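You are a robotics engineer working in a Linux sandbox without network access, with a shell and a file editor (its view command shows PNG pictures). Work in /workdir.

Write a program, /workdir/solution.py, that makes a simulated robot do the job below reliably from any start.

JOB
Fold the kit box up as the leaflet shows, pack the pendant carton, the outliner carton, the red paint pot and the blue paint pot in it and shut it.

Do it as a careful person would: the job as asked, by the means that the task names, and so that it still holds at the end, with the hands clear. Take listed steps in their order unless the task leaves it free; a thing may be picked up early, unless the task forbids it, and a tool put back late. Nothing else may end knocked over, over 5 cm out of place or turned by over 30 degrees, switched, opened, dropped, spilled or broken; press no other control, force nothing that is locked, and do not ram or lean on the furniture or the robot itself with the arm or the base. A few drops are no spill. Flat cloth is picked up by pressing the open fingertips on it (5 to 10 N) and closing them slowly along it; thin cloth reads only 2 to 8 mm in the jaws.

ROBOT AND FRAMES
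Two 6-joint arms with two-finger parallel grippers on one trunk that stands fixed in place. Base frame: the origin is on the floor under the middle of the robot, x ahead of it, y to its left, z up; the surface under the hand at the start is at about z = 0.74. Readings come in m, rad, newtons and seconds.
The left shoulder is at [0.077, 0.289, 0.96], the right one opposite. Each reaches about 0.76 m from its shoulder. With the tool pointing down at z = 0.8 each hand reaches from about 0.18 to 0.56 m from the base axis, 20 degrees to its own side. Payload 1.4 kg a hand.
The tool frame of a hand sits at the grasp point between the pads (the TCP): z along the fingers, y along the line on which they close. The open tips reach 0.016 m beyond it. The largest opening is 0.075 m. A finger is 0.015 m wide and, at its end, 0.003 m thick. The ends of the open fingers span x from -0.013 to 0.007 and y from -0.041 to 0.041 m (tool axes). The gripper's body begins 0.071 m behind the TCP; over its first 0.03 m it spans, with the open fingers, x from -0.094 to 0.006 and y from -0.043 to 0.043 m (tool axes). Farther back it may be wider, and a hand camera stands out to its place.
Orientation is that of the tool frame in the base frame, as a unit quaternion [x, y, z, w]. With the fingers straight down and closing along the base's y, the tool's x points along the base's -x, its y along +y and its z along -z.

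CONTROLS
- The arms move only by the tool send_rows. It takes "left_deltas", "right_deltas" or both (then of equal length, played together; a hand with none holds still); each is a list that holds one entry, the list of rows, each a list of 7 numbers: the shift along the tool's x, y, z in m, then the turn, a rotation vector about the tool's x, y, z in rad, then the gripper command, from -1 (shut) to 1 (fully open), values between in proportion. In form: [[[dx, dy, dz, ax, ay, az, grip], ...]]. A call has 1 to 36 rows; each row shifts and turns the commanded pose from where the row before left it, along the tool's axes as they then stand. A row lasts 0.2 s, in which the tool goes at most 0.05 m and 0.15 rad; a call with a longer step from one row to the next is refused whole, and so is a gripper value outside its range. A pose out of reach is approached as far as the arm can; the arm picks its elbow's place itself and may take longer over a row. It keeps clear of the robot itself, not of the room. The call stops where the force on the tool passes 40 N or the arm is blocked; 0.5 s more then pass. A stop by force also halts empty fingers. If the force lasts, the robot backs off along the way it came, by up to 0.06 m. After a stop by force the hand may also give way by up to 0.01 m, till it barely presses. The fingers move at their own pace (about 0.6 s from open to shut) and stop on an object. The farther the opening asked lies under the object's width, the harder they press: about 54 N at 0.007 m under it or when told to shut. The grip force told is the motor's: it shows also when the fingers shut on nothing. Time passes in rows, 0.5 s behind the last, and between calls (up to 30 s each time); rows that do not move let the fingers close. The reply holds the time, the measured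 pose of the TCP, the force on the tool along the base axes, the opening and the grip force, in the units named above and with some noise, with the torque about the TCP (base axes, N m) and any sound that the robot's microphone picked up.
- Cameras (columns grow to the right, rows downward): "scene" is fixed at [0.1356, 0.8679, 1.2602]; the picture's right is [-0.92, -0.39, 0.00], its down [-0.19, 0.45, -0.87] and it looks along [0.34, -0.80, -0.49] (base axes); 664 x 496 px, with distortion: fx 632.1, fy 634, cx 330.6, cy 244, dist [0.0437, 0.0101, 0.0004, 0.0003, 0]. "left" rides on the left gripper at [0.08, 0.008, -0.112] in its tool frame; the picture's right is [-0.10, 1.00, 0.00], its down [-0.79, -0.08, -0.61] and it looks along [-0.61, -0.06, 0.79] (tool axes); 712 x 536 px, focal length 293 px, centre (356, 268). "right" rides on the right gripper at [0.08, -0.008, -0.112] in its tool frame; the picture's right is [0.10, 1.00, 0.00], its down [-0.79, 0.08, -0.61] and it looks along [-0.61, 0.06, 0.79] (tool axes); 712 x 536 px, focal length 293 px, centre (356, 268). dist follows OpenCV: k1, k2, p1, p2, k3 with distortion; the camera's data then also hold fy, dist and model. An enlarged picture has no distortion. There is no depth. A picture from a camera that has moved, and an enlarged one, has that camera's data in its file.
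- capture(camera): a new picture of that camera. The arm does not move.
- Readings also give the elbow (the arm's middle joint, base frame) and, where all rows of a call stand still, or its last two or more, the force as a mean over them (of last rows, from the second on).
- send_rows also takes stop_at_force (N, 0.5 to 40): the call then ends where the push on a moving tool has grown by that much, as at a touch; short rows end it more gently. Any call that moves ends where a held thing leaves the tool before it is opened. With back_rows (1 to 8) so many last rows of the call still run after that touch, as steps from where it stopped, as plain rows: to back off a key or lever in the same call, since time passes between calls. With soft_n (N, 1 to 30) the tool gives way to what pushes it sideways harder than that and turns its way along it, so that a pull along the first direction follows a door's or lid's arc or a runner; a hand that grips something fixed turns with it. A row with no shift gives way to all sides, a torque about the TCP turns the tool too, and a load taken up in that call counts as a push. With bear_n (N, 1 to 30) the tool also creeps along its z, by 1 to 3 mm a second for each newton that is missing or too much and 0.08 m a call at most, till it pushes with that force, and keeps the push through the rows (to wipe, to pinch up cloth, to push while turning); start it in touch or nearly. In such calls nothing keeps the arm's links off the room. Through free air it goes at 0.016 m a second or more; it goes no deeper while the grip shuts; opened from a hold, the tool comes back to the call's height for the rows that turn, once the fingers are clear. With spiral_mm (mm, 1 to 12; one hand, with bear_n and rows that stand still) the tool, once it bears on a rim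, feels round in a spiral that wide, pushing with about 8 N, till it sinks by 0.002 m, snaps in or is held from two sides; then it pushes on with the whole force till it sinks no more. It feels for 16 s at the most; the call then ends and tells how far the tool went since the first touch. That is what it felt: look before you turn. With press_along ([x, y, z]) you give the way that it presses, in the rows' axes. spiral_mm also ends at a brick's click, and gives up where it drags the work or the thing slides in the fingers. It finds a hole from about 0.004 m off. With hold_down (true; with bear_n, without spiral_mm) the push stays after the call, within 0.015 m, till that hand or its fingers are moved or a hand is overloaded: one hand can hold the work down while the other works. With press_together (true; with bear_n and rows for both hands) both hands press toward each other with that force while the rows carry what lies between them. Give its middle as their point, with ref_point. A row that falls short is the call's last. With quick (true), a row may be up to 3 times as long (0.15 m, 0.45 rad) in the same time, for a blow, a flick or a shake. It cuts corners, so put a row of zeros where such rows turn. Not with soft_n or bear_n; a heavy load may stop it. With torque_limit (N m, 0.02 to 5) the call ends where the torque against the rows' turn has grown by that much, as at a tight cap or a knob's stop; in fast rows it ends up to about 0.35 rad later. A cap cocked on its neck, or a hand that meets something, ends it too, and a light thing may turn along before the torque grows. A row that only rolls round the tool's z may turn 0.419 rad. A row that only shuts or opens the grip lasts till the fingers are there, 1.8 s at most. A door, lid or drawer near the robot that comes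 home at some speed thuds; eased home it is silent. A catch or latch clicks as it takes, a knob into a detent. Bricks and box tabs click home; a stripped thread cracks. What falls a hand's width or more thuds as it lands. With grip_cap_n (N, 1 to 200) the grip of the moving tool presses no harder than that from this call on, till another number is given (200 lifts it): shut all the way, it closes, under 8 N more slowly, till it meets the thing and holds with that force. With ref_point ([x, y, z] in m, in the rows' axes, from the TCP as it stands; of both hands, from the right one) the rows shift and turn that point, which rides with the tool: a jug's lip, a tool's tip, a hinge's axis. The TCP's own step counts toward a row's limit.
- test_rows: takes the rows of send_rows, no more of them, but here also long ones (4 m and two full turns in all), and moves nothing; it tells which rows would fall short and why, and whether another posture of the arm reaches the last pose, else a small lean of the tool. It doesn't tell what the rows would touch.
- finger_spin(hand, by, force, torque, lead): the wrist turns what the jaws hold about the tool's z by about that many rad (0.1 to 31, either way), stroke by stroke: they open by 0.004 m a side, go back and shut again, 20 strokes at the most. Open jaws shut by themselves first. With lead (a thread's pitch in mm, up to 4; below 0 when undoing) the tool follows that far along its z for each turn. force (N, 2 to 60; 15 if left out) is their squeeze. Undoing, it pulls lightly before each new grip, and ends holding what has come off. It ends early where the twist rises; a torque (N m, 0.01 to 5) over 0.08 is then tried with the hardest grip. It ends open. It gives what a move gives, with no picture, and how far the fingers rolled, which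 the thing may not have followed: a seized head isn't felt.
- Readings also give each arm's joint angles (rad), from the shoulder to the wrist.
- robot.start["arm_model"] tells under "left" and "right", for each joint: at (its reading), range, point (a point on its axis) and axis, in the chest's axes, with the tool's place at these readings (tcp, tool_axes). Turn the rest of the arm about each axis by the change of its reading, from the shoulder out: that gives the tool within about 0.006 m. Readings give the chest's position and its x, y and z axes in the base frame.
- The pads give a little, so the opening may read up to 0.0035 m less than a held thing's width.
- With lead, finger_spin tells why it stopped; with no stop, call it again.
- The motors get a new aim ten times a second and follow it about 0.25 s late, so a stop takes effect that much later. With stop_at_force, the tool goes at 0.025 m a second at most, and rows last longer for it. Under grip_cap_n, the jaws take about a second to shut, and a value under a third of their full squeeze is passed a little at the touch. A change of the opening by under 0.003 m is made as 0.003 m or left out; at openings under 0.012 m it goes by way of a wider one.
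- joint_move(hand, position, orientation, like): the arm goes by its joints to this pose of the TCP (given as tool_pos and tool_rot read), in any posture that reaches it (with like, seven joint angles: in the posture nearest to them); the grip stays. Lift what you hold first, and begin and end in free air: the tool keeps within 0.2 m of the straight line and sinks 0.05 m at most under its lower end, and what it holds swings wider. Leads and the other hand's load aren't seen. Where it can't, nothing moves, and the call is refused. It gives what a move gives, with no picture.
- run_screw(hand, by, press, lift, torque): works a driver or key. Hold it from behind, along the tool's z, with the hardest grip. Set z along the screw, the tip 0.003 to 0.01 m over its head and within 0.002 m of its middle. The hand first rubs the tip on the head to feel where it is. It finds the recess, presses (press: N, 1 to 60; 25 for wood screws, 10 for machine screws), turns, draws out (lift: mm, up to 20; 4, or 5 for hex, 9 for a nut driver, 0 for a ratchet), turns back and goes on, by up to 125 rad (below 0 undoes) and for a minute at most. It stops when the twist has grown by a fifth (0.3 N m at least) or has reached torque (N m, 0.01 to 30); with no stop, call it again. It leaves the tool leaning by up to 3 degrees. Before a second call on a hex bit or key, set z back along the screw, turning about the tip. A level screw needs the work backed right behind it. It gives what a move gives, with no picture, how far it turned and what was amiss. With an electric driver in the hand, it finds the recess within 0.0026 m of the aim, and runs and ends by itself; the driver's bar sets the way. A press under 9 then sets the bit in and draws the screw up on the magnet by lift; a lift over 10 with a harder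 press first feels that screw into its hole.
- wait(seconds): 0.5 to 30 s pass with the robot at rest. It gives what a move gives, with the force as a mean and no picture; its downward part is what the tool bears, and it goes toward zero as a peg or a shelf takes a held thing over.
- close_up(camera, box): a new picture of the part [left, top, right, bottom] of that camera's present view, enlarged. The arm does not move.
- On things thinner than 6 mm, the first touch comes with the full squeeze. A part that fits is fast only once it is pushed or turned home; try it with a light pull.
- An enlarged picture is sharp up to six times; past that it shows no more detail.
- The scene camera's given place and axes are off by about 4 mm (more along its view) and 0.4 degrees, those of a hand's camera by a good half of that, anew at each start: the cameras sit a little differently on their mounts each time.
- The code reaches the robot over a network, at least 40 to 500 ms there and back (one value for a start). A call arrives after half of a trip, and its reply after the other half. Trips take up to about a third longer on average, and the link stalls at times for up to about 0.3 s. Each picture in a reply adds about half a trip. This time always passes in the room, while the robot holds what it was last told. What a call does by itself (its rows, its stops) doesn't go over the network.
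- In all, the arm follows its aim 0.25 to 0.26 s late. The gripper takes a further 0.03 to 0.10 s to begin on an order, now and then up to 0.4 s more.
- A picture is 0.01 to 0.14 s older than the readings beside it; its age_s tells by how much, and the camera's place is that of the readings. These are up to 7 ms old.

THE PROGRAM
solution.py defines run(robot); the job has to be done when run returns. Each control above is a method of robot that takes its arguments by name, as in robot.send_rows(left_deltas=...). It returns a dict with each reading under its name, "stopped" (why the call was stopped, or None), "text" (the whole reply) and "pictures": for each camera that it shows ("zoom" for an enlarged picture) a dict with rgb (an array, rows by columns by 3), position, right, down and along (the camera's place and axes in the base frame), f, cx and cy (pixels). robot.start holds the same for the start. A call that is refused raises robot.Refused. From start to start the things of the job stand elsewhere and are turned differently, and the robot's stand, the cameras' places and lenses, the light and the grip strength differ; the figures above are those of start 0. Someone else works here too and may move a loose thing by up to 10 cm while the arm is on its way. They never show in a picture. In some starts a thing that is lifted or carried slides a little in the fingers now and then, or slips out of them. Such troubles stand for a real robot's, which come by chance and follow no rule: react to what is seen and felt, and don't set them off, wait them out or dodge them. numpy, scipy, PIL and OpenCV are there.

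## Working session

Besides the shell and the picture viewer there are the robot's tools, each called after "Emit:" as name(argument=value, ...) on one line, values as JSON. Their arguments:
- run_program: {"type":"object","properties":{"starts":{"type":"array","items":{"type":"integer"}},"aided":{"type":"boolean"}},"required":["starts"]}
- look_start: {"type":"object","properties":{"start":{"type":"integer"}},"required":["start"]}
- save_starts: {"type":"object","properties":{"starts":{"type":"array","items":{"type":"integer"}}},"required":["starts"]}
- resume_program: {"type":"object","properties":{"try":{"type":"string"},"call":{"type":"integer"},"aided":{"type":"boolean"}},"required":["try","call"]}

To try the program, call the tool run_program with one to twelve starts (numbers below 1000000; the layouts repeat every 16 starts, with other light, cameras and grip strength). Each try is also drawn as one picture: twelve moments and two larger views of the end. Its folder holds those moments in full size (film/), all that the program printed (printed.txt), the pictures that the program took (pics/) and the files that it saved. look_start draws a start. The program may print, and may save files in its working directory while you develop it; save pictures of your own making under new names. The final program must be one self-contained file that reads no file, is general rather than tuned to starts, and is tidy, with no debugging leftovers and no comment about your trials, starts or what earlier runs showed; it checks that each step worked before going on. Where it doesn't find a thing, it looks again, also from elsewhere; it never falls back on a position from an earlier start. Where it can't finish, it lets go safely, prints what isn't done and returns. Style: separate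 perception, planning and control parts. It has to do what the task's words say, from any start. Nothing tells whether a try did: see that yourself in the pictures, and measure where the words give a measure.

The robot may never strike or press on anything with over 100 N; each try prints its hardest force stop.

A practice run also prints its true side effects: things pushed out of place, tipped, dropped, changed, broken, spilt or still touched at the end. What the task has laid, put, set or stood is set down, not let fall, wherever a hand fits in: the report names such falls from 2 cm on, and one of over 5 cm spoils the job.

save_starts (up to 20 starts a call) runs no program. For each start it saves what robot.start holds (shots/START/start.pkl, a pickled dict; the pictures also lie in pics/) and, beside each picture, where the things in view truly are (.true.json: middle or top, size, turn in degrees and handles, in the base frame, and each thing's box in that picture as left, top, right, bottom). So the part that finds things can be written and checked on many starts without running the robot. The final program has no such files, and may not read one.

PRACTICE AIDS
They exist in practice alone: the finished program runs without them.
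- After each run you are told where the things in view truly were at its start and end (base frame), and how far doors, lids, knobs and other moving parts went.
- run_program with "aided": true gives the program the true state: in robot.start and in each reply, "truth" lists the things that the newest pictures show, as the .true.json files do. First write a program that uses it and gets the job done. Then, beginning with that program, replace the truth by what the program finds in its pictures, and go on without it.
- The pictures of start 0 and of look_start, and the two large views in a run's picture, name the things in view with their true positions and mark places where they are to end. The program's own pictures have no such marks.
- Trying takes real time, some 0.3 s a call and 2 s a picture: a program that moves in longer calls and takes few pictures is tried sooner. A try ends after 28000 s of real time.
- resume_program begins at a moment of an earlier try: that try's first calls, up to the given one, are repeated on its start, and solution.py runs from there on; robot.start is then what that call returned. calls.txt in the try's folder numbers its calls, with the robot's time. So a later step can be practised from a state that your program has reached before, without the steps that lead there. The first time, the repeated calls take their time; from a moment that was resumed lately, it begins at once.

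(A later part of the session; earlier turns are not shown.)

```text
truly, at the start (base frame, m): kit box middle [0.353, 0.021, 0.741], turned 6.0 degrees; pendant carton middle [0.511, -0.253, 0.75], turned -118.0 degrees; kit box inside top [0.353, 0.023, 0.743], turned 6.0 degrees; outliner carton middle [0.425, -0.324, 0.75], turned 69.0 degrees; red paint pot middle [0.3, -0.248, 0.752], turned 129.0 degrees; blue paint pot middle [0.24, -0.404, 0.752], turned -111.0 degrees; kit box left side middle [0.25, 0.01, 0.741], turned to -0.0 degrees (shut 90.0, open 0.0); kit box left front ear middle [0.263, -0.097, 0.741], turned to -0.0 degrees (shut 90.0, open 0.0); kit box front wall middle [0.365, -0.086, 0.741], turned to -0.0 degrees (shut 90.0, open 0.0); kit box left back ear middle [0.239, 0.117, 0.741], turned to 0.0 degrees (shut 90.0, open 0.0); kit box back wall middle [0.341, 0.129, 0.741], turned to -0.0 degrees (shut 90.0, open 0.0); kit box wall top middle [0.368, -0.116, 0.741], turned to -0.0 degrees (shut 90.0, open 0.0); kit box inner wall middle [0.372, -0.145, 0.741], turned to -0.0 degrees (shut 90.0, open 0.0); kit box right side middle [0.455, 0.033, 0.741], turned to -0.0 degrees (shut 90.0, open 0.0); kit box right front ear middle [0.467, -0.074, 0.741], turned to -0.0 degrees (shut 90.0, open 0.0); kit box right back ear middle [0.443, 0.14, 0.741], turned to 0.0 degrees (shut 90.0, open 0.0)
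truly, at the end (base frame, m): kit box middle [0.368, 0.018, 0.741], turned -2.0 degrees; kit box left back ear middle [0.324, 0.098, 0.768], turned to 89.5 degrees (shut 90.0, open 0.0); kit box back wall middle [0.371, 0.1, 0.768], turned to 87.8 degrees (shut 90.0, open 0.0); kit box wall top middle [0.366, -0.061, 0.795], turned to 77.7 degrees (shut 90.0, open 0.0); kit box front wall middle [0.366, -0.064, 0.768], turned to 89.6 degrees (shut 90.0, open 0.0); kit box inner wall middle [0.366, -0.057, 0.77], turned to 101.3 degrees (shut 90.0, open 0.0); kit box left lid wing middle [0.299, 0.025, 0.771], turned to 97.4 degrees (shut 90.0, open 0.0); kit box lid middle [0.369, 0.025, 0.791], turned to 94.7 degrees (shut 90.0, open 0.0); kit box left side middle [0.292, 0.02, 0.768], turned to 89.7 degrees (shut 90.0, open 0.0); kit box right side middle [0.445, 0.015, 0.768], turned to 89.7 degrees (shut 90.0, open 0.0); leaflet middle [0.657, 0.148, 0.873], turned -83.0 degrees
truly, parts that move: kit box left side turns from 90 (shut) to 0 (open) degrees: -0 at the start, -0 to 140.9 on the way, 89.7 at the end; kit box left front ear turns from 90 (shut) to 0 (open) degrees: -0 at the start, -12.9 to 157.7 on the way, 89.6 at the end; kit box front wall turns from 90 (shut) to 0 (open) degrees: -0 at the start, -0.3 to 91.4 on the way, 89.6 at the end; kit box left back ear turns from 90 (shut) to 0 (open) degrees: 0 at the start, -12.9 to 143.7 on the way, 89.5 at the end; kit box back wall turns from 90 (shut) to 0 (open) degrees: -0 at the start, -1 to 90.5 on the way, 87.8 at the end; kit box wall top turns from 90 (shut) to 0 (open) degrees: -0 at the start, -0.2 to 80.1 on the way, 77.7 at the end; kit box inner wall turns from 90 (shut) to 0 (open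) degrees: -0 at the start, -0.1 to 124.3 on the way, 101.3 at the end; kit box right side turns from 90 (shut) to 0 (open) degrees: -0 at the start, -0 to 136 on the way, 89.7 at the end

start 20: the program ran to its end; ended at 2398 s after 990 calls; force stops 1, the hardest at 40 N; side effects: none; picture: runs/063_start20/film.png
truly, at the start (base frame, m): kit box middle [0.327, 0.16, 0.741], turned -4.0 degrees; pendant carton middle [0.49, 0.003, 0.75], turned 132.0 degrees; kit box inside top [0.327, 0.162, 0.743], turned -4.0 degrees; outliner carton middle [0.422, -0.104, 0.75], turned 100.0 degrees; red paint pot middle [0.301, -0.139, 0.752], turned -104.0 degrees; blue paint pot middle [0.543, -0.153, 0.752], turned 22.0 degrees; kit box front wall middle [0.321, 0.052, 0.741], turned to -0.0 degrees (shut 90.0, open 0.0); kit box left side middle [0.224, 0.167, 0.741], turned to -0.0 degrees (shut 90.0, open 0.0); kit box wall top middle [0.319, 0.022, 0.741], turned to -0.0 degrees (shut 90.0, open 0.0); kit box left front ear middle [0.218, 0.059, 0.741], turned to -0.0 degrees (shut 90.0, open 0.0); kit box inner wall middle [0.317, -0.007, 0.741], turned to -0.0 degrees (shut 90.0, open 0.0); kit box right side middle [0.43, 0.154, 0.741], turned to -0.0 degrees (shut 90.0, open 0.0); kit box right front ear middle [0.423, 0.046, 0.741], turned to -0.0 degrees (shut 90.0, open 0.0); kit box back wall middle [0.334, 0.268, 0.741], turned to -0.0 degrees (shut 90.0, open 0.0); kit box left back ear middle [0.231, 0.274, 0.741], turned to 0.0 degrees (shut 90.0, open 0.0); kit box right back ear middle [0.437, 0.261, 0.741], turned to 0.0 degrees (shut 90.0, open 0.0)
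truly, at the end (base frame, m): kit box middle [0.374, 0.016, 0.741], turned 0.0 degrees; kit box left back ear middle [0.326, 0.095, 0.768], turned to 89.5 degrees (shut 90.0, open 0.0); kit box back wall middle [0.374, 0.099, 0.768], turned to 87.8 degrees (shut 90.0, open 0.0); kit box wall top middle [0.374, -0.062, 0.795], turned to 86.4 degrees (shut 90.0, open 0.0); kit box front wall middle [0.374, -0.065, 0.768], turned to 89.5 degrees (shut 90.0, open 0.0); kit box inner wall middle [0.374, -0.058, 0.769], turned to 92.8 degrees (shut 90.0, open 0.0); kit box lid flap middle [0.374, -0.054, 0.766], turned to 85.1 degrees (shut 90.0, open 0.0); kit box lid middle [0.374, 0.023, 0.791], turned to 94.7 degrees (shut 90.0, open 0.0); kit box left lid wing middle [0.303, 0.021, 0.771], turned to 93.9 degrees (shut 90.0, open 0.0); kit box left side middle [0.297, 0.016, 0.768], turned to 89.7 degrees (shut 90.0, open 0.0); kit box right side middle [0.45, 0.017, 0.768], turned to 89.7 degrees (shut 90.0, open 0.0)
truly, parts that move: kit box front wall turns from 90 (shut) to 0 (open) degrees: -0 at the start, -0.3 to 92.2 on the way, 89.5 at the end; kit box left side turns from 90 (shut) to 0 (open) degrees: -0 at the start, -0 to 136 on the way, 89.7 at the end; kit box wall top turns from 90 (shut) to 0 (open) degrees: -0 at the start, -0.2 to 89.2 on the way, 86.4 at the end; kit box left front ear turns from 90 (shut) to 0 (open) degrees: -0 at the start, -3 to 158.9 on the way, 89.6 at the end; kit box inner wall turns from 90 (shut) to 0 (open) degrees: -0 at the start, -0.1 to 123.4 on the way, 92.8 at the end; kit box right side turns from 90 (shut) to 0 (open) degrees: -0 at the start, -0 to 137.5 on the way, 89.7 at the end; kit box right front ear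 turns from 90 (shut) to 0 (open) degrees: -0 at the start, -5.8 to 149 on the way, 89.6 at the end; kit box back wall turns from 90 (shut) to 0 (open) degrees: -0 at the start, -1.5 to 90.5 on the way, 87.8 at the end

start 21: the program ran to its end; ended at 2220 s after 959 calls; force stops 1, the hardest at 40 N; side effects: none; picture: runs/063_start21/film.png
truly, at the start (base frame, m): kit box middle [0.489, 0.15, 0.741], turned 12.0 degrees; pendant carton middle [0.624, -0.257, 0.75], turned 83.0 degrees; kit box inside top [0.489, 0.151, 0.743], turned 12.0 degrees; outliner carton middle [0.482, -0.213, 0.75], turned 164.0 degrees; red paint pot middle [0.315, -0.049, 0.752], turned -123.0 degrees; blue paint pot middle [0.298, -0.151, 0.752], turned -107.0 degrees; kit box left side middle [0.388, 0.129, 0.741], turned to -0.0 degrees (shut 90.0, open 0.0); kit box left front ear middle [0.41, 0.023, 0.741], turned to -0.0 degrees (shut 90.0, open 0.0); kit box left back ear middle [0.367, 0.234, 0.741], turned to 0.0 degrees (shut 90.0, open 0.0); kit box front wall middle [0.511, 0.043, 0.741], turned to -0.0 degrees (shut 90.0, open 0.0); kit box wall top middle [0.517, 0.014, 0.741], turned to -0.0 degrees (shut 90.0, open 0.0); kit box inner wall middle [0.523, -0.015, 0.741], turned to -0.0 degrees (shut 90.0, open 0.0); kit box back wall middle [0.467, 0.256, 0.741], turned to -0.0 degrees (shut 90.0, open 0.0); kit box left lid wing middle [0.356, 0.341, 0.741], turned to 0.0 degrees (shut 90.0, open 0.0); kit box right side middle [0.59, 0.17, 0.741], turned to -0.0 degrees (shut 90.0, open 0.0); kit box right front ear middle [0.612, 0.065, 0.741], turned to -0.0 degrees (shut 90.0, open 0.0)
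truly, at the end (base frame, m): kit box left back ear middle [0.319, 0.1, 0.768], turned to 89.5 degrees (shut 90.0, open 0.0); kit box back wall middle [0.367, 0.103, 0.768], turned to 87.8 degrees (shut 90.0, open 0.0); kit box wall top middle [0.362, -0.058, 0.795], turned to 82.1 degrees (shut 90.0, open 0.0); kit box front wall middle [0.362, -0.061, 0.768], turned to 89.6 degrees (shut 90.0, open 0.0); kit box inner wall middle [0.362, -0.055, 0.769], turned to 98.2 degrees (shut 90.0, open 0.0); kit box lid flap middle [0.362, -0.05, 0.767], turned to 84.2 degrees (shut 90.0, open 0.0); kit box lid middle [0.364, 0.027, 0.792], turned to 94.2 degrees (shut 90.0, open 0.0); kit box left lid wing middle [0.294, 0.027, 0.771], turned to 94.6 degrees (shut 90.0, open 0.0); kit box left side middle [0.288, 0.023, 0.768], turned to 89.6 degrees (shut 90.0, open 0.0); kit box right side middle [0.441, 0.018, 0.768], turned to 89.6 degrees (shut 90.0, open 0.0)
truly, parts that move: kit box left side turns from 90 (shut) to 0 (open) degrees: -0 at the start, -0 to 136.3 on the way, 89.6 at the end; kit box left front ear turns from 90 (shut) to 0 (open) degrees: -0 at the start, -3.4 to 145.2 on the way, 89.6 at the end; kit box left back ear turns from 90 (shut) to 0 (open) degrees: 0 at the start, -3.4 to 158.6 on the way, 89.5 at the end; kit box front wall turns from 90 (shut) to 0 (open) degrees: -0 at the start, -0.3 to 92.5 on the way, 89.6 at the end; kit box wall top turns from 90 (shut) to 0 (open) degrees: -0 at the start, -0.1 to 82.1 on the way, 82.1 at the end; kit box inner wall turns from 90 (shut) to 0 (open) degrees: -0 at the start, -0 to 124.4 on the way, 98.2 at the end; kit box back wall turns from 90 (shut) to 0 (open) degrees: -0 at the start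, -1 to 90.5 on the way, 87.8 at the end; kit box left lid wing turns from 90 (shut) to 0 (open) degrees: 0 at the start, 0 to 159.5 on the way, 94.6 at the end

start 22: the program ran to its end; ended at 2673 s after 1117 calls; force stops 0; side effects: none; picture: runs/063_start22/film.png
truly, at the start (base frame, m): kit box middle [0.419, 0.052, 0.741], turned 30.0 degrees; pendant carton middle [0.592, -0.243, 0.75], turned -132.0 degrees; kit box inside top [0.418, 0.054, 0.743], turned 30.0 degrees; outliner carton middle [0.389, -0.195, 0.75], turned -139.0 degrees; red paint pot middle [0.241, -0.331, 0.752], turned 29.0 degrees; blue paint pot middle [0.491, -0.184, 0.752], turned -90.0 degrees; kit box left side middle [0.329, 0.0, 0.741], turned to -0.0 degrees (shut 90.0, open 0.0); kit box left back ear middle [0.275, 0.093, 0.741], turned to 0.0 degrees (shut 90.0, open 0.0); kit box back wall middle [0.364, 0.146, 0.741], turned to -0.0 degrees (shut 90.0, open 0.0); kit box left front ear middle [0.383, -0.093, 0.741], turned to -0.0 degrees (shut 90.0, open 0.0); kit box left lid wing middle [0.231, 0.191, 0.741], turned to 0.0 degrees (shut 90.0, open 0.0); kit box front wall middle [0.473, -0.041, 0.741], turned to -0.0 degrees (shut 90.0, open 0.0); kit box lid middle [0.312, 0.235, 0.741], turned to -0.0 degrees (shut 90.0, open 0.0); kit box wall top middle [0.488, -0.067, 0.741], turned to -0.0 degrees (shut 90.0, open 0.0); kit box right side middle [0.508, 0.104, 0.741], turned to -0.0 degrees (shut 90.0, open 0.0); kit box right back ear middle [0.454, 0.197, 0.741], turned to 0.0 degrees (shut 90.0, open 0.0)
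truly, at the end (base frame, m): kit box middle [0.369, 0.012, 0.741], turned -2.0 degrees; kit box left back ear middle [0.324, 0.092, 0.768], turned to 89.5 degrees (shut 90.0, open 0.0); kit box back wall middle [0.372, 0.094, 0.768], turned to 87.8 degrees (shut 90.0, open 0.0); kit box wall top middle [0.366, -0.067, 0.795], turned to 85.6 degrees (shut 90.0, open 0.0); kit box front wall middle [0.366, -0.07, 0.768], turned to 89.5 degrees (shut 90.0, open 0.0); kit box inner wall middle [0.366, -0.063, 0.769], turned to 93.6 degrees (shut 90.0, open 0.0); kit box lid flap middle [0.366, -0.059, 0.766], turned to 85.1 degrees (shut 90.0, open 0.0); kit box lid middle [0.369, 0.019, 0.791], turned to 94.7 degrees (shut 90.0, open 0.0); kit box left lid wing middle [0.298, 0.019, 0.771], turned to 92.5 degrees (shut 90.0, open 0.0); kit box left side middle [0.292, 0.014, 0.768], turned to 89.7 degrees (shut 90.0, open 0.0); kit box right side middle [0.446, 0.009, 0.768], turned to 89.7 degrees (shut 90.0, open 0.0); cream rosebud middle [0.45, 0.689, 0.806], turned -90.0 degrees; red rosebud middle [0.531, 0.69, 0.806], turned -90.0 degrees
truly, parts that move: kit box left side turns from 90 (shut) to 0 (open) degrees: -0 at the start, -0 to 137.1 on the way, 89.7 at the end; kit box left back ear turns from 90 (shut) to 0 (open) degrees: 0 at the start, -5.1 to 143.9 on the way, 89.5 at the end; kit box back wall turns from 90 (shut) to 0 (open) degrees: -0 at the start, -1.6 to 90.5 on the way, 87.8 at the end; kit box left front ear turns from 90 (shut) to 0 (open) degrees: -0 at the start, -5.1 to 161.6 on the way, 89.6 at the end; kit box left lid wing turns from 90 (shut) to 0 (open) degrees: 0 at the start, 0 to 157.4 on the way, 92.5 at the end; kit box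 front wall turns from 90 (shut) to 0 (open) degrees: -0 at the start, -0.2 to 91.2 on the way, 89.5 at the end; kit box lid turns from 90 (shut) to 0 (open) degrees: -0 at the start, -0.8 to 94.7 on the way, 94.7 at the end; kit box wall top turns from 90 (shut) to 0 (open) degrees: -0 at the start, -0.3 to 88.9 on the way, 85.6 at the end

start 23: the program ran to its end; ended at 2437 s after 1066 calls; force stops 2, the hardest at 40 N; side effects: none; picture: runs/063_start23/film.png
truly, at the start (base frame, m): kit box middle [0.458, 0.154, 0.741], turned 0.0 degrees; pendant carton middle [0.467, -0.142, 0.75], turned -23.0 degrees; kit box inside top [0.458, 0.156, 0.743], turned 0.0 degrees; outliner carton middle [0.403, -0.282, 0.75], turned -3.0 degrees; red paint pot middle [0.269, 0.054, 0.752], turned 173.0 degrees; blue paint pot middle [0.321, -0.14, 0.752], turned -171.0 degrees; kit box left side middle [0.355, 0.154, 0.741], turned to -0.0 degrees (shut 90.0, open 0.0); kit box left front ear middle [0.355, 0.047, 0.741], turned to -0.0 degrees (shut 90.0, open 0.0); kit box left back ear middle [0.355, 0.262, 0.741], turned to 0.0 degrees (shut 90.0, open 0.0); kit box front wall middle [0.458, 0.046, 0.741], turned to -0.0 degrees (shut 90.0, open 0.0); kit box inner wall middle [0.458, -0.013, 0.741], turned to -0.0 degrees (shut 90.0, open 0.0); kit box back wall middle [0.458, 0.262, 0.741], turned to -0.0 degrees (shut 90.0, open 0.0); kit box wall top middle [0.458, 0.016, 0.741], turned to -0.0 degrees (shut 90.0, open 0.0); kit box left lid wing middle [0.366, 0.369, 0.741], turned to 0.0 degrees (shut 90.0, open 0.0); kit box right side middle [0.561, 0.154, 0.741], turned to -0.0 degrees (shut 90.0, open 0.0); kit box lid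 middle [0.458, 0.365, 0.741], turned to 0.0 degrees (shut 90.0, open 0.0)
truly, at the end (base frame, m): kit box middle [0.372, 0.018, 0.741], turned -1.0 degrees; kit box left back ear middle [0.326, 0.098, 0.768], turned to 89.5 degrees (shut 90.0, open 0.0); kit box back wall middle [0.374, 0.101, 0.768], turned to 87.8 degrees (shut 90.0, open 0.0); kit box wall top middle [0.37, -0.06, 0.795], turned to 82.4 degrees (shut 90.0, open 0.0); kit box front wall middle [0.37, -0.064, 0.768], turned to 89.5 degrees (shut 90.0, open 0.0); kit box inner wall middle [0.37, -0.056, 0.769], turned to 96.8 degrees (shut 90.0, open 0.0); kit box lid flap middle [0.37, -0.052, 0.766], turned to 85.1 degrees (shut 90.0, open 0.0); kit box lid middle [0.372, 0.025, 0.791], turned to 94.7 degrees (shut 90.0, open 0.0); kit box left lid wing middle [0.303, 0.024, 0.771], turned to 97.9 degrees (shut 90.0, open 0.0); kit box left side middle [0.295, 0.02, 0.768], turned to 89.7 degrees (shut 90.0, open 0.0); kit box right side middle [0.448, 0.016, 0.768], turned to 89.7 degrees (shut 90.0, open 0.0)
truly, parts that move: kit box left side turns from 90 (shut) to 0 (open) degrees: -0 at the start, -0 to 137 on the way, 89.7 at the end; kit box left front ear turns from 90 (shut) to 0 (open) degrees: -0 at the start, -4.9 to 137.9 on the way, 89.6 at the end; kit box left back ear turns from 90 (shut) to 0 (open) degrees: 0 at the start, -4.9 to 151.8 on the way, 89.5 at the end; kit box front wall turns from 90 (shut) to 0 (open) degrees: -0 at the start, -0.3 to 92.6 on the way, 89.5 at the end; kit box inner wall turns from 90 (shut) to 0 (open) degrees: -0 at the start, -0.1 to 127.6 on the way, 96.8 at the end; kit box back wall turns from 90 (shut) to 0 (open) degrees: -0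 at the start, -1.3 to 90.5 on the way, 87.8 at the end; kit box wall top turns from 90 (shut) to 0 (open) degrees: -0 at the start, -0.1 to 85.3 on the way, 82.4 at the end; kit box left lid wing turns from 90 (shut) to 0 (open) degrees: 0 at the start, 0 to 164.1 on the way, 97.9 at the end

start 24: the program ran to its end; ended at 1827 s after 806 calls; force stops 0; side effects: none; picture: runs/063_start24/film.png
truly, at the start (base frame, m): kit box middle [0.436, 0.082, 0.741], turned 164.0 degrees; pendant carton middle [0.544, -0.275, 0.75], turned 136.0 degrees; kit box inside top [0.436, 0.08, 0.743], turned 164.0 degrees; outliner carton middle [0.332, -0.347, 0.75], turned 82.0 degrees; red paint pot middle [0.407, -0.347, 0.752], turned -13.0 degrees; blue paint pot middle [0.471, -0.435, 0.752], turned -120.0 degrees; kit box right back ear middle [0.308, 0.007, 0.741], turned to 0.0 degrees (shut 90.0, open 0.0); kit box right side middle [0.337, 0.11, 0.741], turned to -0.0 degrees (shut 90.0, open 0.0); kit box right lid wing middle [0.288, -0.099, 0.741], turned to 0.0 degrees (shut 90.0, open 0.0); kit box back wall middle [0.407, -0.022, 0.741], turned to -0.0 degrees (shut 90.0, open 0.0); kit box lid flap middle [0.351, -0.216, 0.741], turned to 0.0 degrees (shut 90.0, open 0.0); kit box lid middle [0.378, -0.121, 0.741], turned to 0.0 degrees (shut 90.0, open 0.0); kit box right front ear middle [0.367, 0.214, 0.741], turned to -0.0 degrees (shut 90.0, open 0.0); kit box left back ear middle [0.506, -0.05, 0.741], turned to 0.0 degrees (shut 90.0, open 0.0); kit box front wall middle [0.466, 0.186, 0.741], turned to -0.0 degrees (shut 90.0, open 0.0); kit box left lid wing middle [0.466, -0.15, 0.741], turned to 0.0 degrees (shut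 90.0, open 0.0)
truly, at the end (base frame, m): kit box middle [0.381, -0.133, 0.741], turned 165.0 degrees; pendant carton middle [0.616, -0.301, 0.75], turned 141.0 degrees; kit box inside top [0.38, -0.135, 0.743], turned 165.0 degrees; outliner carton middle [0.57, -0.399, 0.75], turned 125.0 degrees; red paint pot middle [0.415, -0.48, 0.752], turned -13.0 degrees; blue paint pot middle [0.471, -0.435, 0.752], turned -120.0 degrees; kit box lid middle [0.325, -0.337, 0.741], turned to 0.0 degrees (shut 90.0, open 0.0); kit box right lid wing middle [0.235, -0.316, 0.742], turned to 0.2 degrees (shut 90.0, open 0.0); kit box right back ear middle [0.306, -0.192, 0.776], turned to 92.1 degrees (shut 90.0, open 0.0); kit box lid flap middle [0.299, -0.431, 0.741], turned to -0.0 degrees (shut 90.0, open 0.0); kit box back wall middle [0.352, -0.237, 0.741], turned to -0.0 degrees (shut 90.0, open 0.0); kit box left back ear middle [0.412, -0.224, 0.774], turned to 87.1 degrees (shut 90.0, open 0.0); kit box left lid wing middle [0.413, -0.364, 0.742], turned to 0.1 degrees (shut 90.0, open 0.0); kit box right side middle [0.299, -0.111, 0.767], turned to 72.7 degrees (shut 90.0, open 0.0); kit box left side middle [0.46, -0.155, 0.768], turned to 77.3 degrees (shut 90.0, open 0.0); kit box right front ear middle [0.348, -0.037, 0.775], turned to 78.1 degrees (shut 90.0, open 0.0)
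truly, parts that move: kit box right back ear turns from 90 (shut) to 0 (open) degrees: 0 at the start, -1 to 154.8 on the way, 92.1 at the end; kit box right side turns from 90 (shut) to 0 (open) degrees: -0 at the start, -0 to 131 on the way, 72.7 at the end; kit box right lid wing turns from 90 (shut) to 0 (open) degrees: 0 at the start, 0 to 0.2 on the way, 0.2 at the end; kit box back wall turns from 90 (shut) to 0 (open) degrees: -0 at the start, -1.6 to 1.4 on the way, -0 at the end; kit box lid flap turns from 90 (shut) to 0 (open) degrees: 0 at the start, 0 to 0 on the way, -0 at the end; kit box lid turns from 90 (shut) to 0 (open) degrees: 0 at the start, -0.5 to 0.2 on the way, 0 at the end; kit box right front ear turns from 90 (shut) to 0 (open) degrees: -0 at the start, -1 to 162.6 on the way, 78.1 at the end; kit box left back ear turns from 90 (shut) to 0 (open) degrees: 0 at the start, -0.3 to 147 on the way, 87.1 at the end

start 25: the program ran to its end; ended at 2409 s after 964 calls; force stops 0; side effects: none; picture: runs/063_start25/film.png
truly, at the start (base frame, m): kit box middle [0.352, 0.036, 0.741], turned 2.0 degrees; pendant carton middle [0.513, -0.124, 0.75], turned -108.0 degrees; kit box inside top [0.352, 0.038, 0.743], turned 2.0 degrees; outliner carton middle [0.46, -0.248, 0.75], turned 120.0 degrees; red paint pot middle [0.482, -0.34, 0.752], turned 46.0 degrees; blue paint pot middle [0.301, -0.224, 0.752], turned -71.0 degrees; kit box left side middle [0.249, 0.033, 0.741], turned to -0.0 degrees (shut 90.0, open 0.0); kit box left back ear middle [0.246, 0.14, 0.741], turned to 0.0 degrees (shut 90.0, open 0.0); kit box inner wall middle [0.357, -0.132, 0.741], turned to -0.0 degrees (shut 90.0, open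 0.0); kit box left front ear middle [0.252, -0.075, 0.741], turned to -0.0 degrees (shut 90.0, open 0.0); kit box back wall middle [0.348, 0.144, 0.741], turned to -0.0 degrees (shut 90.0, open 0.0); kit box wall top middle [0.356, -0.102, 0.741], turned to -0.0 degrees (shut 90.0, open 0.0); kit box front wall middle [0.355, -0.072, 0.741], turned to -0.0 degrees (shut 90.0, open 0.0); kit box right side middle [0.455, 0.039, 0.741], turned to -0.0 degrees (shut 90.0, open 0.0); kit box right front ear middle [0.458, -0.068, 0.741], turned to -0.0 degrees (shut 90.0, open 0.0); kit box left lid wing middle [0.253, 0.248, 0.741], turned to 0.0 degrees (shut 90.0, open 0.0)
truly, at the end (base frame, m): kit box middle [0.369, 0.022, 0.741], turned -1.0 degrees; kit box left back ear middle [0.323, 0.102, 0.768], turned to 89.5 degrees (shut 90.0, open 0.0); kit box back wall middle [0.371, 0.105, 0.768], turned to 88.3 degrees (shut 90.0, open 0.0); kit box wall top middle [0.367, -0.056, 0.795], turned to 79.1 degrees (shut 90.0, open 0.0); kit box front wall middle [0.367, -0.06, 0.768], turned to 89.6 degrees (shut 90.0, open 0.0); kit box inner wall middle [0.367, -0.053, 0.77], turned to 100.0 degrees (shut 90.0, open 0.0); kit box lid flap middle [0.367, -0.048, 0.766], turned to 85.8 degrees (shut 90.0, open 0.0); kit box lid middle [0.369, 0.029, 0.791], turned to 94.1 degrees (shut 90.0, open 0.0); kit box left lid wing middle [0.298, 0.028, 0.771], turned to 94.1 degrees (shut 90.0, open 0.0); kit box left side middle [0.292, 0.024, 0.768], turned to 89.6 degrees (shut 90.0, open 0.0); kit box right side middle [0.445, 0.021, 0.768], turned to 89.6 degrees (shut 90.0, open 0.0)
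truly, parts that move: kit box left side turns from 90 (shut) to 0 (open) degrees: -0 at the start, -0 to 137.3 on the way, 89.6 at the end; kit box left back ear turns from 90 (shut) to 0 (open) degrees: 0 at the start, -5.4 to 156.7 on the way, 89.5 at the end; kit box inner wall turns from 90 (shut) to 0 (open) degrees: -0 at the start, -0.1 to 121.3 on the way, 100 at the end; kit box left front ear turns from 90 (shut) to 0 (open) degrees: -0 at the start, -5.4 to 156.4 on the way, 89.6 at the end; kit box back wall turns from 90 (shut) to 0 (open) degrees: -0 at the start, -1.2 to 90.5 on the way, 88.3 at the end; kit box wall top turns from 90 (shut) to 0 (open) degrees: -0 at the start, -0.3 to 81.2 on the way, 79.1 at the end; kit box front wall turns from 90 (shut) to 0 (open) degrees: -0 at the start, -0.4 to 91.1 on the way, 89.6 at the end; kit box right side turns from 90 (shut) to 0 (open) degrees: -0 at the start, -0 to 135.9 on the way, 89.6 at the end

start 26: the program ran to its end; ended at 2527 s after 983 calls; force stops 2, the hardest at 40 N; side effects: none; picture: runs/063_start26/film.png
truly, at the start (base frame, m): kit box middle [0.324, 0.196, 0.741], turned 79.0 degrees; pendant carton middle [0.501, 0.017, 0.75], turned -64.0 degrees; kit box inside top [0.322, 0.197, 0.743], turned 79.0 degrees; outliner carton middle [0.375, -0.013, 0.75], turned -2.0 degrees; red paint pot middle [0.557, 0.269, 0.752], turned -132.0 degrees; blue paint pot middle [0.252, 0.017, 0.752], turned 84.0 degrees; kit box right side middle [0.344, 0.297, 0.741], turned to -0.0 degrees (shut 90.0, open 0.0); kit box right back ear middle [0.238, 0.318, 0.741], turned to 0.0 degrees (shut 90.0, open 0.0); kit box back wall middle [0.218, 0.217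, 0.741], turned to -0.0 degrees (shut 90.0, open 0.0); kit box left side middle [0.304, 0.095, 0.741], turned to -0.0 degrees (shut 90.0, open 0.0); kit box right front ear middle [0.449, 0.276, 0.741], turned to -0.0 degrees (shut 90.0, open 0.0); kit box right lid wing middle [0.131, 0.329, 0.741], turned to 0.0 degrees (shut 90.0, open 0.0); kit box lid middle [0.117, 0.237, 0.741], turned to -0.0 degrees (shut 90.0, open 0.0); kit box front wall middle [0.43, 0.175, 0.741], turned to -0.0 degrees (shut 90.0, open 0.0); kit box left back ear middle [0.198, 0.116, 0.741], turned to 0.0 degrees (shut 90.0, open 0.0); kit box left front ear middle [0.409, 0.074, 0.741], turned to -0.0 degrees (shut 90.0, open 0.0)
truly, at the end (base frame, m): kit box inside top [0.37, 0.037, 0.743], turned 1.0 degrees; kit box left back ear middle [0.321, 0.113, 0.768], turned to 89.5 degrees (shut 90.0, open 0.0); kit box back wall middle [0.368, 0.118, 0.768], turned to 87.8 degrees (shut 90.0, open 0.0); kit box wall top middle [0.372, -0.043, 0.795], turned to 77.5 degrees (shut 90.0, open 0.0); kit box front wall middle [0.372, -0.046, 0.768], turned to 89.6 degrees (shut 90.0, open 0.0); kit box inner wall middle [0.372, -0.039, 0.77], turned to 101.6 degrees (shut 90.0, open 0.0); kit box lid middle [0.37, 0.043, 0.791], turned to 94.7 degrees (shut 90.0, open 0.0); kit box left lid wing middle [0.3, 0.039, 0.771], turned to 96.3 degrees (shut 90.0, open 0.0); leaflet middle [0.512, 0.565, 0.873], turned -33.0 degrees; kit box left side middle [0.293, 0.034, 0.768], turned to 89.7 degrees (shut 90.0, open 0.0); kit box right lid wing middle [0.443, 0.042, 0.771], turned to 88.1 degrees (shut 90.0, open 0.0); kit box right side middle [0.447, 0.037, 0.768], turned to 89.7 degrees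 (shut 90.0, open 0.0)
truly, parts that move: kit box right side turns from 90 (shut) to 0 (open) degrees: -0 at the start, -0 to 137.8 on the way, 89.7 at the end; kit box right back ear turns from 90 (shut) to 0 (open) degrees: 0 at the start, -6.6 to 147.1 on the way, 89.5 at the end; kit box back wall turns from 90 (shut) to 0 (open) degrees: -0 at the start, -1.5 to 90.5 on the way, 87.8 at the end; kit box left side turns from 90 (shut) to 0 (open) degrees: -0 at the start, -0 to 138 on the way, 89.7 at the end; kit box right front ear turns from 90 (shut) to 0 (open) degrees: -0 at the start, -6.6 to 152.5 on the way, 89.6 at the end; kit box right lid wing turns from 90 (shut) to 0 (open) degrees: 0 at the start, 0 to 143.2 on the way, 88.1 at the end; kit box lid turns from 90 (shut) to 0 (open) degrees: -0 at the start, -0.8 to 94.7 on the way, 94.7 at the end; kit box front wall turns from 90 (shut) to 0 (open) degrees: -0 at the start, -0.4 to 92 on the way, 89.6 at the end

start 27: the program ran to its end; ended at 2457 s after 1012 calls; force stops 0; side effects: none; picture: runs/063_start27/film.png
truly, at the start (base frame, m): kit box middle [0.45, 0.18, 0.741], turned 39.0 degrees; pendant carton middle [0.583, -0.075, 0.75], turned -94.0 degrees; kit box inside top [0.449, 0.181, 0.743], turned 39.0 degrees; outliner carton middle [0.337, 0.026, 0.75], turned 131.0 degrees; red paint pot middle [0.662, -0.046, 0.752], turned 57.0 degrees; blue paint pot middle [0.471, -0.167, 0.752], turned -46.0 degrees; kit box left side middle [0.369, 0.116, 0.741], turned to -0.0 degrees (shut 90.0, open 0.0); kit box left back ear middle [0.302, 0.2, 0.741], turned to 0.0 degrees (shut 90.0, open 0.0); kit box back wall middle [0.382, 0.265, 0.741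], turned to -0.0 degrees (shut 90.0, open 0.0); kit box left front ear middle [0.436, 0.032, 0.741], turned to -0.0 degrees (shut 90.0, open 0.0); kit box left lid wing middle [0.243, 0.29, 0.741], turned to 0.0 degrees (shut 90.0, open 0.0); kit box front wall middle [0.517, 0.096, 0.741], turned to -0.0 degrees (shut 90.0, open 0.0); kit box lid middle [0.317, 0.345, 0.741], turned to 0.0 degrees (shut 90.0, open 0.0); kit box wall top middle [0.536, 0.072, 0.741], turned to -0.0 degrees (shut 90.0, open 0.0); kit box right side middle [0.53, 0.245, 0.741], turned to -0.0 degrees (shut 90.0, open 0.0); kit box right back ear middle [0.463, 0.328, 0.741], turned to 0.0 degrees (shut 90.0, open 0.0)
truly, at the end (base frame, m): kit box middle [0.369, 0.023, 0.741], turned -1.0 degrees; kit box left back ear middle [0.323, 0.103, 0.768], turned to 89.5 degrees (shut 90.0, open 0.0); kit box back wall middle [0.37, 0.106, 0.768], turned to 87.9 degrees (shut 90.0, open 0.0); leaflet middle [0.586, 0.387, 0.873], turned -54.0 degrees; kit box wall top middle [0.368, -0.055, 0.795], turned to 79.0 degrees (shut 90.0, open 0.0); kit box front wall middle [0.368, -0.058, 0.768], turned to 89.6 degrees (shut 90.0, open 0.0); kit box inner wall middle [0.368, -0.051, 0.77], turned to 100.1 degrees (shut 90.0, open 0.0); kit box lid flap middle [0.368, -0.047, 0.766], turned to 85.2 degrees (shut 90.0, open 0.0); kit box lid middle [0.369, 0.03, 0.791], turned to 94.6 degrees (shut 90.0, open 0.0); kit box left lid wing middle [0.299, 0.029, 0.771], turned to 96.1 degrees (shut 90.0, open 0.0); kit box left side middle [0.292, 0.025, 0.768], turned to 89.7 degrees (shut 90.0, open 0.0); kit box right side middle [0.446, 0.022, 0.768], turned to 89.7 degrees (shut 90.0, open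 0.0)
truly, parts that move: kit box left side turns from 90 (shut) to 0 (open) degrees: -0 at the start, -0 to 139.1 on the way, 89.7 at the end; kit box left back ear turns from 90 (shut) to 0 (open) degrees: 0 at the start, -9.1 to 146.1 on the way, 89.5 at the end; kit box back wall turns from 90 (shut) to 0 (open) degrees: -0 at the start, -1.2 to 90.5 on the way, 87.9 at the end; kit box left front ear turns from 90 (shut) to 0 (open) degrees: -0 at the start, -9.1 to 161.7 on the way, 89.6 at the end; kit box left lid wing turns from 90 (shut) to 0 (open) degrees: 0 at the start, 0 to 161.3 on the way, 96.1 at the end; kit box front wall turns from 90 (shut) to 0 (open) degrees: -0 at the start, -0.2 to 92.1 on the way, 89.6 at the end; kit box lid turns from 90 (shut) to 0 (open) degrees: 0 at the start, -0.6 to 94.6 on the way, 94.6 at the end; kit box wall top turns from 90 (shut) to 0 (open) degrees: -0 at the start, -0.2 to 81.5 on the way, 79 at the end
```

```bash
cd /workdir; cat > ov.sh <<'E'
for d in $(ls -dv runs/$1_*); do echo "# $d $(grep -c . $d/log.txt) $(tail -1 $d/log.txt)"; awk '/^==/{s=$0; sub(/ \(.*/,"",s)} /Trying again|TROUBLE|Traceback|Error|DONE|STOP|regain|SOUND.*thud/{ if ($0 !~ /left the tool/) print "   ",s,":",substr($0,1,130)}' $d/log.txt; done
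E
sh ov.sh 063
```

```text
# runs/063_start10 134 end call 1002 t 2339
    == lifting the side+ : STOP 65 stopped in row 5 (left hand): the force on the tool passed its limit at 40 N (the readings
    == lifting the side+ : Trying again: the left arm did not get through: stopped in row 5 (left hand): the force on the tool passed its limit at 40 N (the 
    == lifting the side+ :     regain left [ 11.  15. -20.  31.  30.  16.]
    == folding the wing+ :     regain left [  4. -48.  10.  -7.  44.  25.]
    == folding the wing- :     regain left [  3.  -9. -18.  39.   4.   4.]
    == shutting the lid : DONE
# runs/063_start16 135 end call 1045 t 2461
     :     regain right [-13.  26. -53.  22.   6. -10.]
    == lifting the side+ : Trying again: the blue paint pot is not where it should be
    == packing the red paint pot : Trying again: the red paint pot is not where it should be
    == shutting the lid : DONE
# runs/063_start18 136 end call 980 t 2355
    == lifting the side+ : STOP 95 stopped in row 4 (left hand): the force on the tool passed its limit at 40 N (the readings
    == lifting the side+ : Trying again: the left arm did not get through: stopped in row 4 (left hand): the force on the tool passed its limit at 40 N (the 
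    == lifting the side+ :     regain left [  3. -12.   0.   0.   3.   3.]
    == folding the side+ :     regain left [  6.  -7. -25.  28.  24.  24.]
    == folding the front ear+ :     regain right [  0. -42.  92. -52.  13.   7.]
    == packing the pendant carton : Trying again: the pendant carton is not in the jaws
    == packing the pendant carton :     regain right [ 3.  7. -2. -0.  3.  3.]
    == packing the blue paint pot : Trying again: the right arm did not get through: row 4 (row 4: the arm would meet the robot's body; short by 0.003 m and 0.0 rad)
    == packing the blue paint pot :     regain right [  5.  14.  15. -31.  -0.   2.]
    == shutting the lid : DONE
# runs/063_start19 137 end call 990 t 2450
    == lifting the side+ : STOP 174 stopped in row 4 (right hand): the force on the tool passed its limit at 40 N (the reading
    == lifting the side+ : Trying again: the right arm did not get through: stopped in row 4 (right hand): the force on the tool passed its limit at 40 N (th
    == lifting the side+ :     regain right [ 13.  -8.  13. -20.  31.  11.]
    == lifting the wing- : STOP 671 stopped in row 2 (left hand): the force on the tool passed its limit at 40 N (the readings
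    == lifting the wing- : Trying again: the left arm did not get through: stopped in row 2 (left hand): the force on the tool passed its limit at 40 N (the 
    == lifting the wing- :     regain left [-11. -10.  -5. -15.   0.  -4.]
    == shutting the lid : DONE
# runs/063_start20 132 end call 990 t 2398
    == lifting the side+ : STOP 63 stopped in row 4 (left hand): the force on the tool passed its limit at 40 N (the readings
    == lifting the side+ : Trying again: the left arm did not get through: stopped in row 4 (left hand): the force on the tool passed its limit at 40 N (the 
    == lifting the side+ :     regain left [  3. -10.   8. -10.  -1.   4.]
    == folding the wing+ :     regain left [  7.  -9. -11.   6.  21.  12.]
    == packing the blue paint pot :     regain right [ 11. -15.  53. -24.  -0.   8.]
    == shutting the lid : DONE
# runs/063_start21 130 end call 959 t 2220
    == lifting the wing- :     regain left [ -1.  19. -58.  36.   5.   3.]
    == lifting the wing- : STOP 658 stopped in row 2 (left hand): the force on the tool passed its limit at 40 N (the readings
    == lifting the wing- : Trying again: the left arm did not get through: stopped in row 2 (left hand): the force on the tool passed its limit at 40 N (the 
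    == lifting the wing- :     regain left [ 6. -7. -9.  3.  4.  9.]
    == shutting the lid : DONE
# runs/063_start22 144 end call 1117 t 2673
    == folding the side- :     regain left [ -4.   3. -35.  52. -23.   3.]
    == folding the side+ :     regain left [  8. -22.   4.   1.  29.  22.]
    == folding the wing+ :     regain left [ 11.  -4. -19.  28.  22.  25.]
    == folding the wing- :     regain left [  3.  -1. -14.  27.  -3.  -6.]
    == packing the pendant carton : Trying again: the pendant carton is not in the jaws
    == shutting the lid : DONE
# runs/063_start23 151 end call 1066 t 2437
    == lifting the side- : STOP 77 stopped in row 3 (left hand): the force on the tool passed its limit at 40 N (the readings
    == lifting the side- : Trying again: the left arm did not get through: stopped in row 3 (left hand): the force on the tool passed its limit at 40 N (the 
    == lifting the side- :     regain left [  2.   5. -11.  18.  -5.  -2.]
    == folding the front ear+ :     regain right [ -2.  26. -47.  24.  -5.   4.]
    == folding the wing+ :     regain left [  9. -23.  -2.  -5.  20.  19.]
    == lifting the wing- : STOP 730 stopped in row 3 (left hand): the force on the tool passed its limit at 40 N (the readings
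    == lifting the wing- : Trying again: the left arm did not get through: stopped in row 3 (left hand): the force on the tool passed its limit at 40 N (the 
    == lifting the wing- :     regain left [  3. -10.   0.  -7.  -2.   9.]
    == folding the wing- :     regain right [  2. -40.  33.  51.  16.  -1.]
    == packing the outliner carton : Trying again: the outliner carton is not in the jaws
    == shutting the lid : DONE
# runs/063_start24 86 end call 806 t 1827
    == folding the side+ :     regain right [ -3.  -1. -15.  33. -16.   2.]
    == lifting the side- :     regain left [  3. -20.  47. -20.  -1.  -2.]
    == latching the front wall : TROUBLE latching the front wall did not work
# runs/063_start25 118 end call 964 t 2409
    == shutting the lid : DONE
# runs/063_start26 142 end call 983 t 2526
    == folding the side+ :     regain left [  8.  -9. -20.  31.  24.  -2.]
    == folding the wing+ :     regain left [ 11. -13. -14.   6.  19.  15.]
    == folding the wing+ :     regain left [ 10. -11. -12.  19.  24.  17.]
    == lifting the wing- : STOP 654 stopped in row 2 (left hand): the force on the tool passed its limit at 40 N (the readings
    == lifting the wing- : Trying again: the left arm did not get through: stopped in row 2 (left hand): the force on the tool passed its limit at 40 N (the 
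    == lifting the wing- :     regain left [  3.  -7. -14.  -1.   2.   1.]
    == lifting the wing- : STOP 680 stopped in row 7 (left hand): the force on the tool passed its limit at 40 N (the readings
    == lifting the wing- : Trying again: the left arm did not get through: stopped in row 7 (left hand): the force on the tool passed its limit at 40 N (the 
    == lifting the wing- :     regain left [  2.   3. -12.  24.  -0.  -4.]
    == shutting the lid : DONE
# runs/063_start27 143 end call 1012 t 2456
    == folding the side+ :     regain left [  1. -24.  18. -22.  11.   5.]
    == shutting the lid : DONE
```

```bash
cd /workdir && cut -c1-190 runs/063_start24/log.txt | grep -v "^  lever" | sed -n 1,200p | grep -v "^    [0-9-]*/" ; for s in 18 22 23; do echo "## $s"; grep -B4 -A7 "not in the jaws" runs/063_start$s/log.txt | cut -c1-190; done
```

```text
table [ 240 -580] 0 pen[ 545 -276] out[ 332 -345] red[ 410 -348] blu[ 473 -438]
== lifting the side+ (call 32, t 70, real 45)
  box [435  78] 164 [-1 -3] s+=59/58 | - 99 93 98 94 98 98 95 98[1] 98 98 99 98 96
== folding the side+ (call 92, t 227, real 107)
  carry outl right 1.42 [ 332 -345] (-100 2,12) -> [ 570 -400  740] (-55 -7,10)
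    seen (array([-6, -3]), np.int64(2)) w43.6 true [ 0 -2  0] 0
    lag right [ -1.  14. -34.  15.   1.  -3.]
    seen (array([-3,  0]), np.int64(0)) w36.4 true [0 1 0] 0
  carry red  right 1.48 [ 410 -348] (60 -0,-0) -> [ 490 -380  740] (60 -0,-0)
    seen (array([-2,  2]), np.int64(0)) w55.1 true [-3  1  0] 0
    seen (array([-1, -2]), np.int64(0)) w46.8 true [ 0 -1  0] 0
  slide left 1.00 [91  0 29] by [ -67 -143]
  box [379 -37] -180 [ 0 -1]  | 97[1] 96 98
STOP 151 stopped in row 3 (right hand): the held thing left the tool; the commanded pose is now the
    regain right [ -3.  -1. -15.  33. -16.   2.]
  box [387 -38] 179 [-10  -1] s+=80/72 | 98[0] 94 75
== lifting the side- (call 162, t 391, real 168)
  carry pend right 1.41 [ 545 -276] (-40 -18,15) -> [ 610 -300  740] (-40 -18,15)
    seen (array([-2,  2]), np.int64(-4)) w67.7 true [1 1 0] 0
    seen (array([ 5, -2]), np.int64(0)) w59.8 true [ 6 -1  0] 0
  carry red  right 1.48 [ 489 -382] (30 -0,-0) -> [ 410 -480  740] (30 -0,-0)
    seen (array([0, 0]), np.int64(0)) w53.6 true [1 1 0] 0
    seen (array([ 3, -1]), np.int64(0)) w46.8 true [5 0 0] 0
  slide left 1.00 [81  0 32] by [-13 -20]
  box [382 -39] -167 [-3  0]  | 98[3] 92 95
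    regain left [  3. -20.  47. -20.  -1.  -2.]
  box [371 -47] -166 [-1  0] s-=79/78 | 97[2] 99 99 99 94 96 100
== folding the side- (call 289, t 658, real 266)
  box [370 -48] -165 [-2  0] s-=80/80 | 92[0] 96 99
== lifting the inner (call 312, t 712, real 287)
  slide left 1.00 [86  0 31] by [-1 29]
  box [370 -39] 180 [-1  1]  | 92[1] 97 99
  box [369 -41] 179 [-1  1] inner=53/52 | 96[0] 97 98 97 99 99
== folding the back ear+ (call 381, t 865, real 345)
  push right 0.60 (-75 -10,-0) (-60 -0,-0) hold [  0 -40] (-30 -0,18)
  box [369 -41] 179 [-1  1] be+=93/93 | 98[0] 98[0] 97 99
== folding the back ear- (call 411, t 941, real 384)
  push right 0.64 (-45 10,-0) (-75 -0,-0) hold [   0 -108] (30 -0,-0)
  box [369 -42] 180 [-1  0] be-=90/88 | 98[1] 99[2] 98 93
== folding the front ear+ (call 441, t 1015, real 427)
  push left 0.75 (-90 -10,10) (0 -0,-0) hold [  0 108] (-30 -0,-0)
  box [371 -40] 180 [1 2] fe+=87/85 | 95[1] 99[3] 98 95
== folding the front ear- (call 476, t 1107, real 488)
  push left 0.68 (60 10,10) (60 -0,-0) hold [  0 108] (-30 -0,-0)
  box [369 -40] 179 [-1  2] fe-=87/87 | 92[2] 99[4] 97 96
== raising the front wall (call 511, t 1193, real 545)
  slide left 1.00 [85  0 31] by [  6 -65]
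  box [ 378 -127] 166 [0 1]  | 93[2] 99 96
  push left 0.63 (-4 -27,32) (-16 -36,2) hold [-30  25] (60 -0,-35)
  box [ 377 -128] 166 [-1  0] front=39/(0) inner=50/50 | 95[2] 98[3] 98 97
== latching the front wall (call 553, t 1292, real 600)
  push left 0.94 (-10 -17,23) (-10 -17,23) hold [  0 108] (-90 -0,-0)
  box [ 378 -129] 166 [0 1] front=55/56 top=9/2 inner=47/53 | 89[1] 92[0] 97 97
  push left 0.88 (-10 -17,24) (-10 -17,24) hold [  0 108] (-90 -0,-0)
  box [ 379 -130] 166 [0 0] front=55/56 top=9/2 inner=46/53 | 92[1] 98[1] 95 97
  push left 0.90 (-10 -17,24) (-10 -17,24) hold [  0 108] (-60 -0,-0)
  box [ 377 -131] 166 [-2  0] front=65/66 top=7/2 inner=47/53 fe-=85/92 | 91[1] 99[1] 90 95
  push left 0.90 (-11 -16,24) (-11 -16,24) hold [  0 108] (-60 -0,-0)
  box [ 379 -131] 165 [-1  0] front=72/74 top=9/1 inner=47/53 fe-=86/95 | 92[1] 97[1] 98 97
  push left 0.85 (-11 -16,24) (-11 -16,24) hold [  0 108] (-60 -0,-0)
  box [ 380 -130] 165 [1 1] front=61/62 top=6/12 inner=72/89 fe+=91/104 fe-=86/102 | 94[1] 98[2] 97 88
  push left 0.79 (-11 -16,24) (-11 -16,24) hold [  0 108] (-60 -0,-0)
  box [ 380 -131] 165 [0 1] front=72/74 inner=77/76 fe+=90/96 fe-=86/96 | 97[1] 90[3] 96 96
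  push left 0.88 (-11 -16,24) (-11 -16,24) hold [  0 108] (-90 -0,-0)
  box [ 380 -132] 165 [0 0] front=73/74 inner=87/82 fe+=91/96 fe-=86/96 | 92[1] 94[1] 98 96
  push left 0.78 (-11 -16,24) (-12 -17,22) hold [  0 108] (-60 -0,-0)
  box [ 381 -132] 165 [0 1] front=38/38 inner=96/93 fe+=88/78 fe-=88/78 | 92[1] 95[0] 94 96
TROUBLE latching the front wall did not work
end call 806 t 1827
## 18
== packing the pendant carton (call 786, t 1971, real 923)
  carry pend right 1.38 [ 515 -252] (-30 -21,12) -> [346  52 743] (90 -0,-24)
    seen (array([ 2, -1]), np.int64(2)) w68.1 true [-4 -1  0] 0
STOP 794 stopped in row 8 (right hand): the held thing left the tool; the commanded pose is now the
Trying again: the pendant carton is not in the jaws
  box [370  17] 0 [ 6 -2]  | 91 92
    regain right [ 3.  7. -2. -0.  3.  3.]
    seen (array([-1,  3]), np.int64(0)) w0.0 true [-7  3  0] 0
  carry pend right 1.36 [ 514 -252] (60 -12,-21) -> [345  52 743] (90 -0,-24)
    seen (array([1, 0]), np.int64(2)) w67.9 true [-6  0  0] 0
    seen (array([4, 2]), np.int64(-2)) w59.8 true [-5  1  0] 0
== packing the outliner carton (call 841, t 2083, real 970)
## 22
  box [368  15] 0 [-2  2] top=78/86 inner=101/93 be+=89/84 | 96[0] 91 93
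== packing the pendant carton (call 957, t 2365, real 1124)
  carry pend right 1.36 [ 593 -240] (-40 -18,15) -> [343  49 743] (90 -0,-24)
    seen (array([-3, -2]), np.int64(-2)) w68.3 true [-1 -3  0] 0
Trying again: the pendant carton is not in the jaws
  box [367  14] 0 [-3  1] top=78/86 inner=101/93 be+=90/84 | 92 93
    seen (array([-1,  2]), np.int64(-2)) w0.0 true [3 0 0] 0
  carry pend right 1.34 [ 532 -244] (48 -16,-18) -> [342  48 743] (90 -0,-24)
    seen (array([1, 2]), np.int64(0)) w67.9 true [ 4 -2  0] 0
    seen (array([1, 0]), np.int64(0)) w59.8 true [ 1 -3  0] 0
== packing the outliner carton (call 1013, t 2482, real 1165)
  carry outl right 1.30 [ 392 -192] (40 -18,-15) -> [401  44 743] (90 -0,-24)
## 23
    seen (array([2, 1]), np.int64(-2)) w59.8 true [1 1 0] 0
== packing the outliner carton (call 925, t 2176, real 1028)
  carry outl right 1.29 [ 407 -279] (0 -24,-0) -> [406  46 743] (89 -0,-24)
    seen (array([-3, -3]), np.int64(-4)) w45.0 true [-4 -3  0] 0
Trying again: the outliner carton is not in the jaws
  box [372  14] -1 [ 0 -4]  | 93[0] 91 93
    seen (array([-1,  3]), np.int64(-2)) w0.0 true [-2  1  0] 0
  carry outl right 1.29 [ 490 -237] (-2 -24,1) -> [406  44 743] (89 -0,-24)
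    seen (array([0, 0]), np.int64(-2)) w43.7 true [-1 -2  0] 0
    seen (array([-1,  0]), np.int64(0)) w35.7 true [1 1 0] 0
== packing the red paint pot (call 980, t 2281, real 1075)
  carry red  right 1.47 [ 352 -339] (30 -10,-6) -> [344 -13 743] (60 -6,-10)
```

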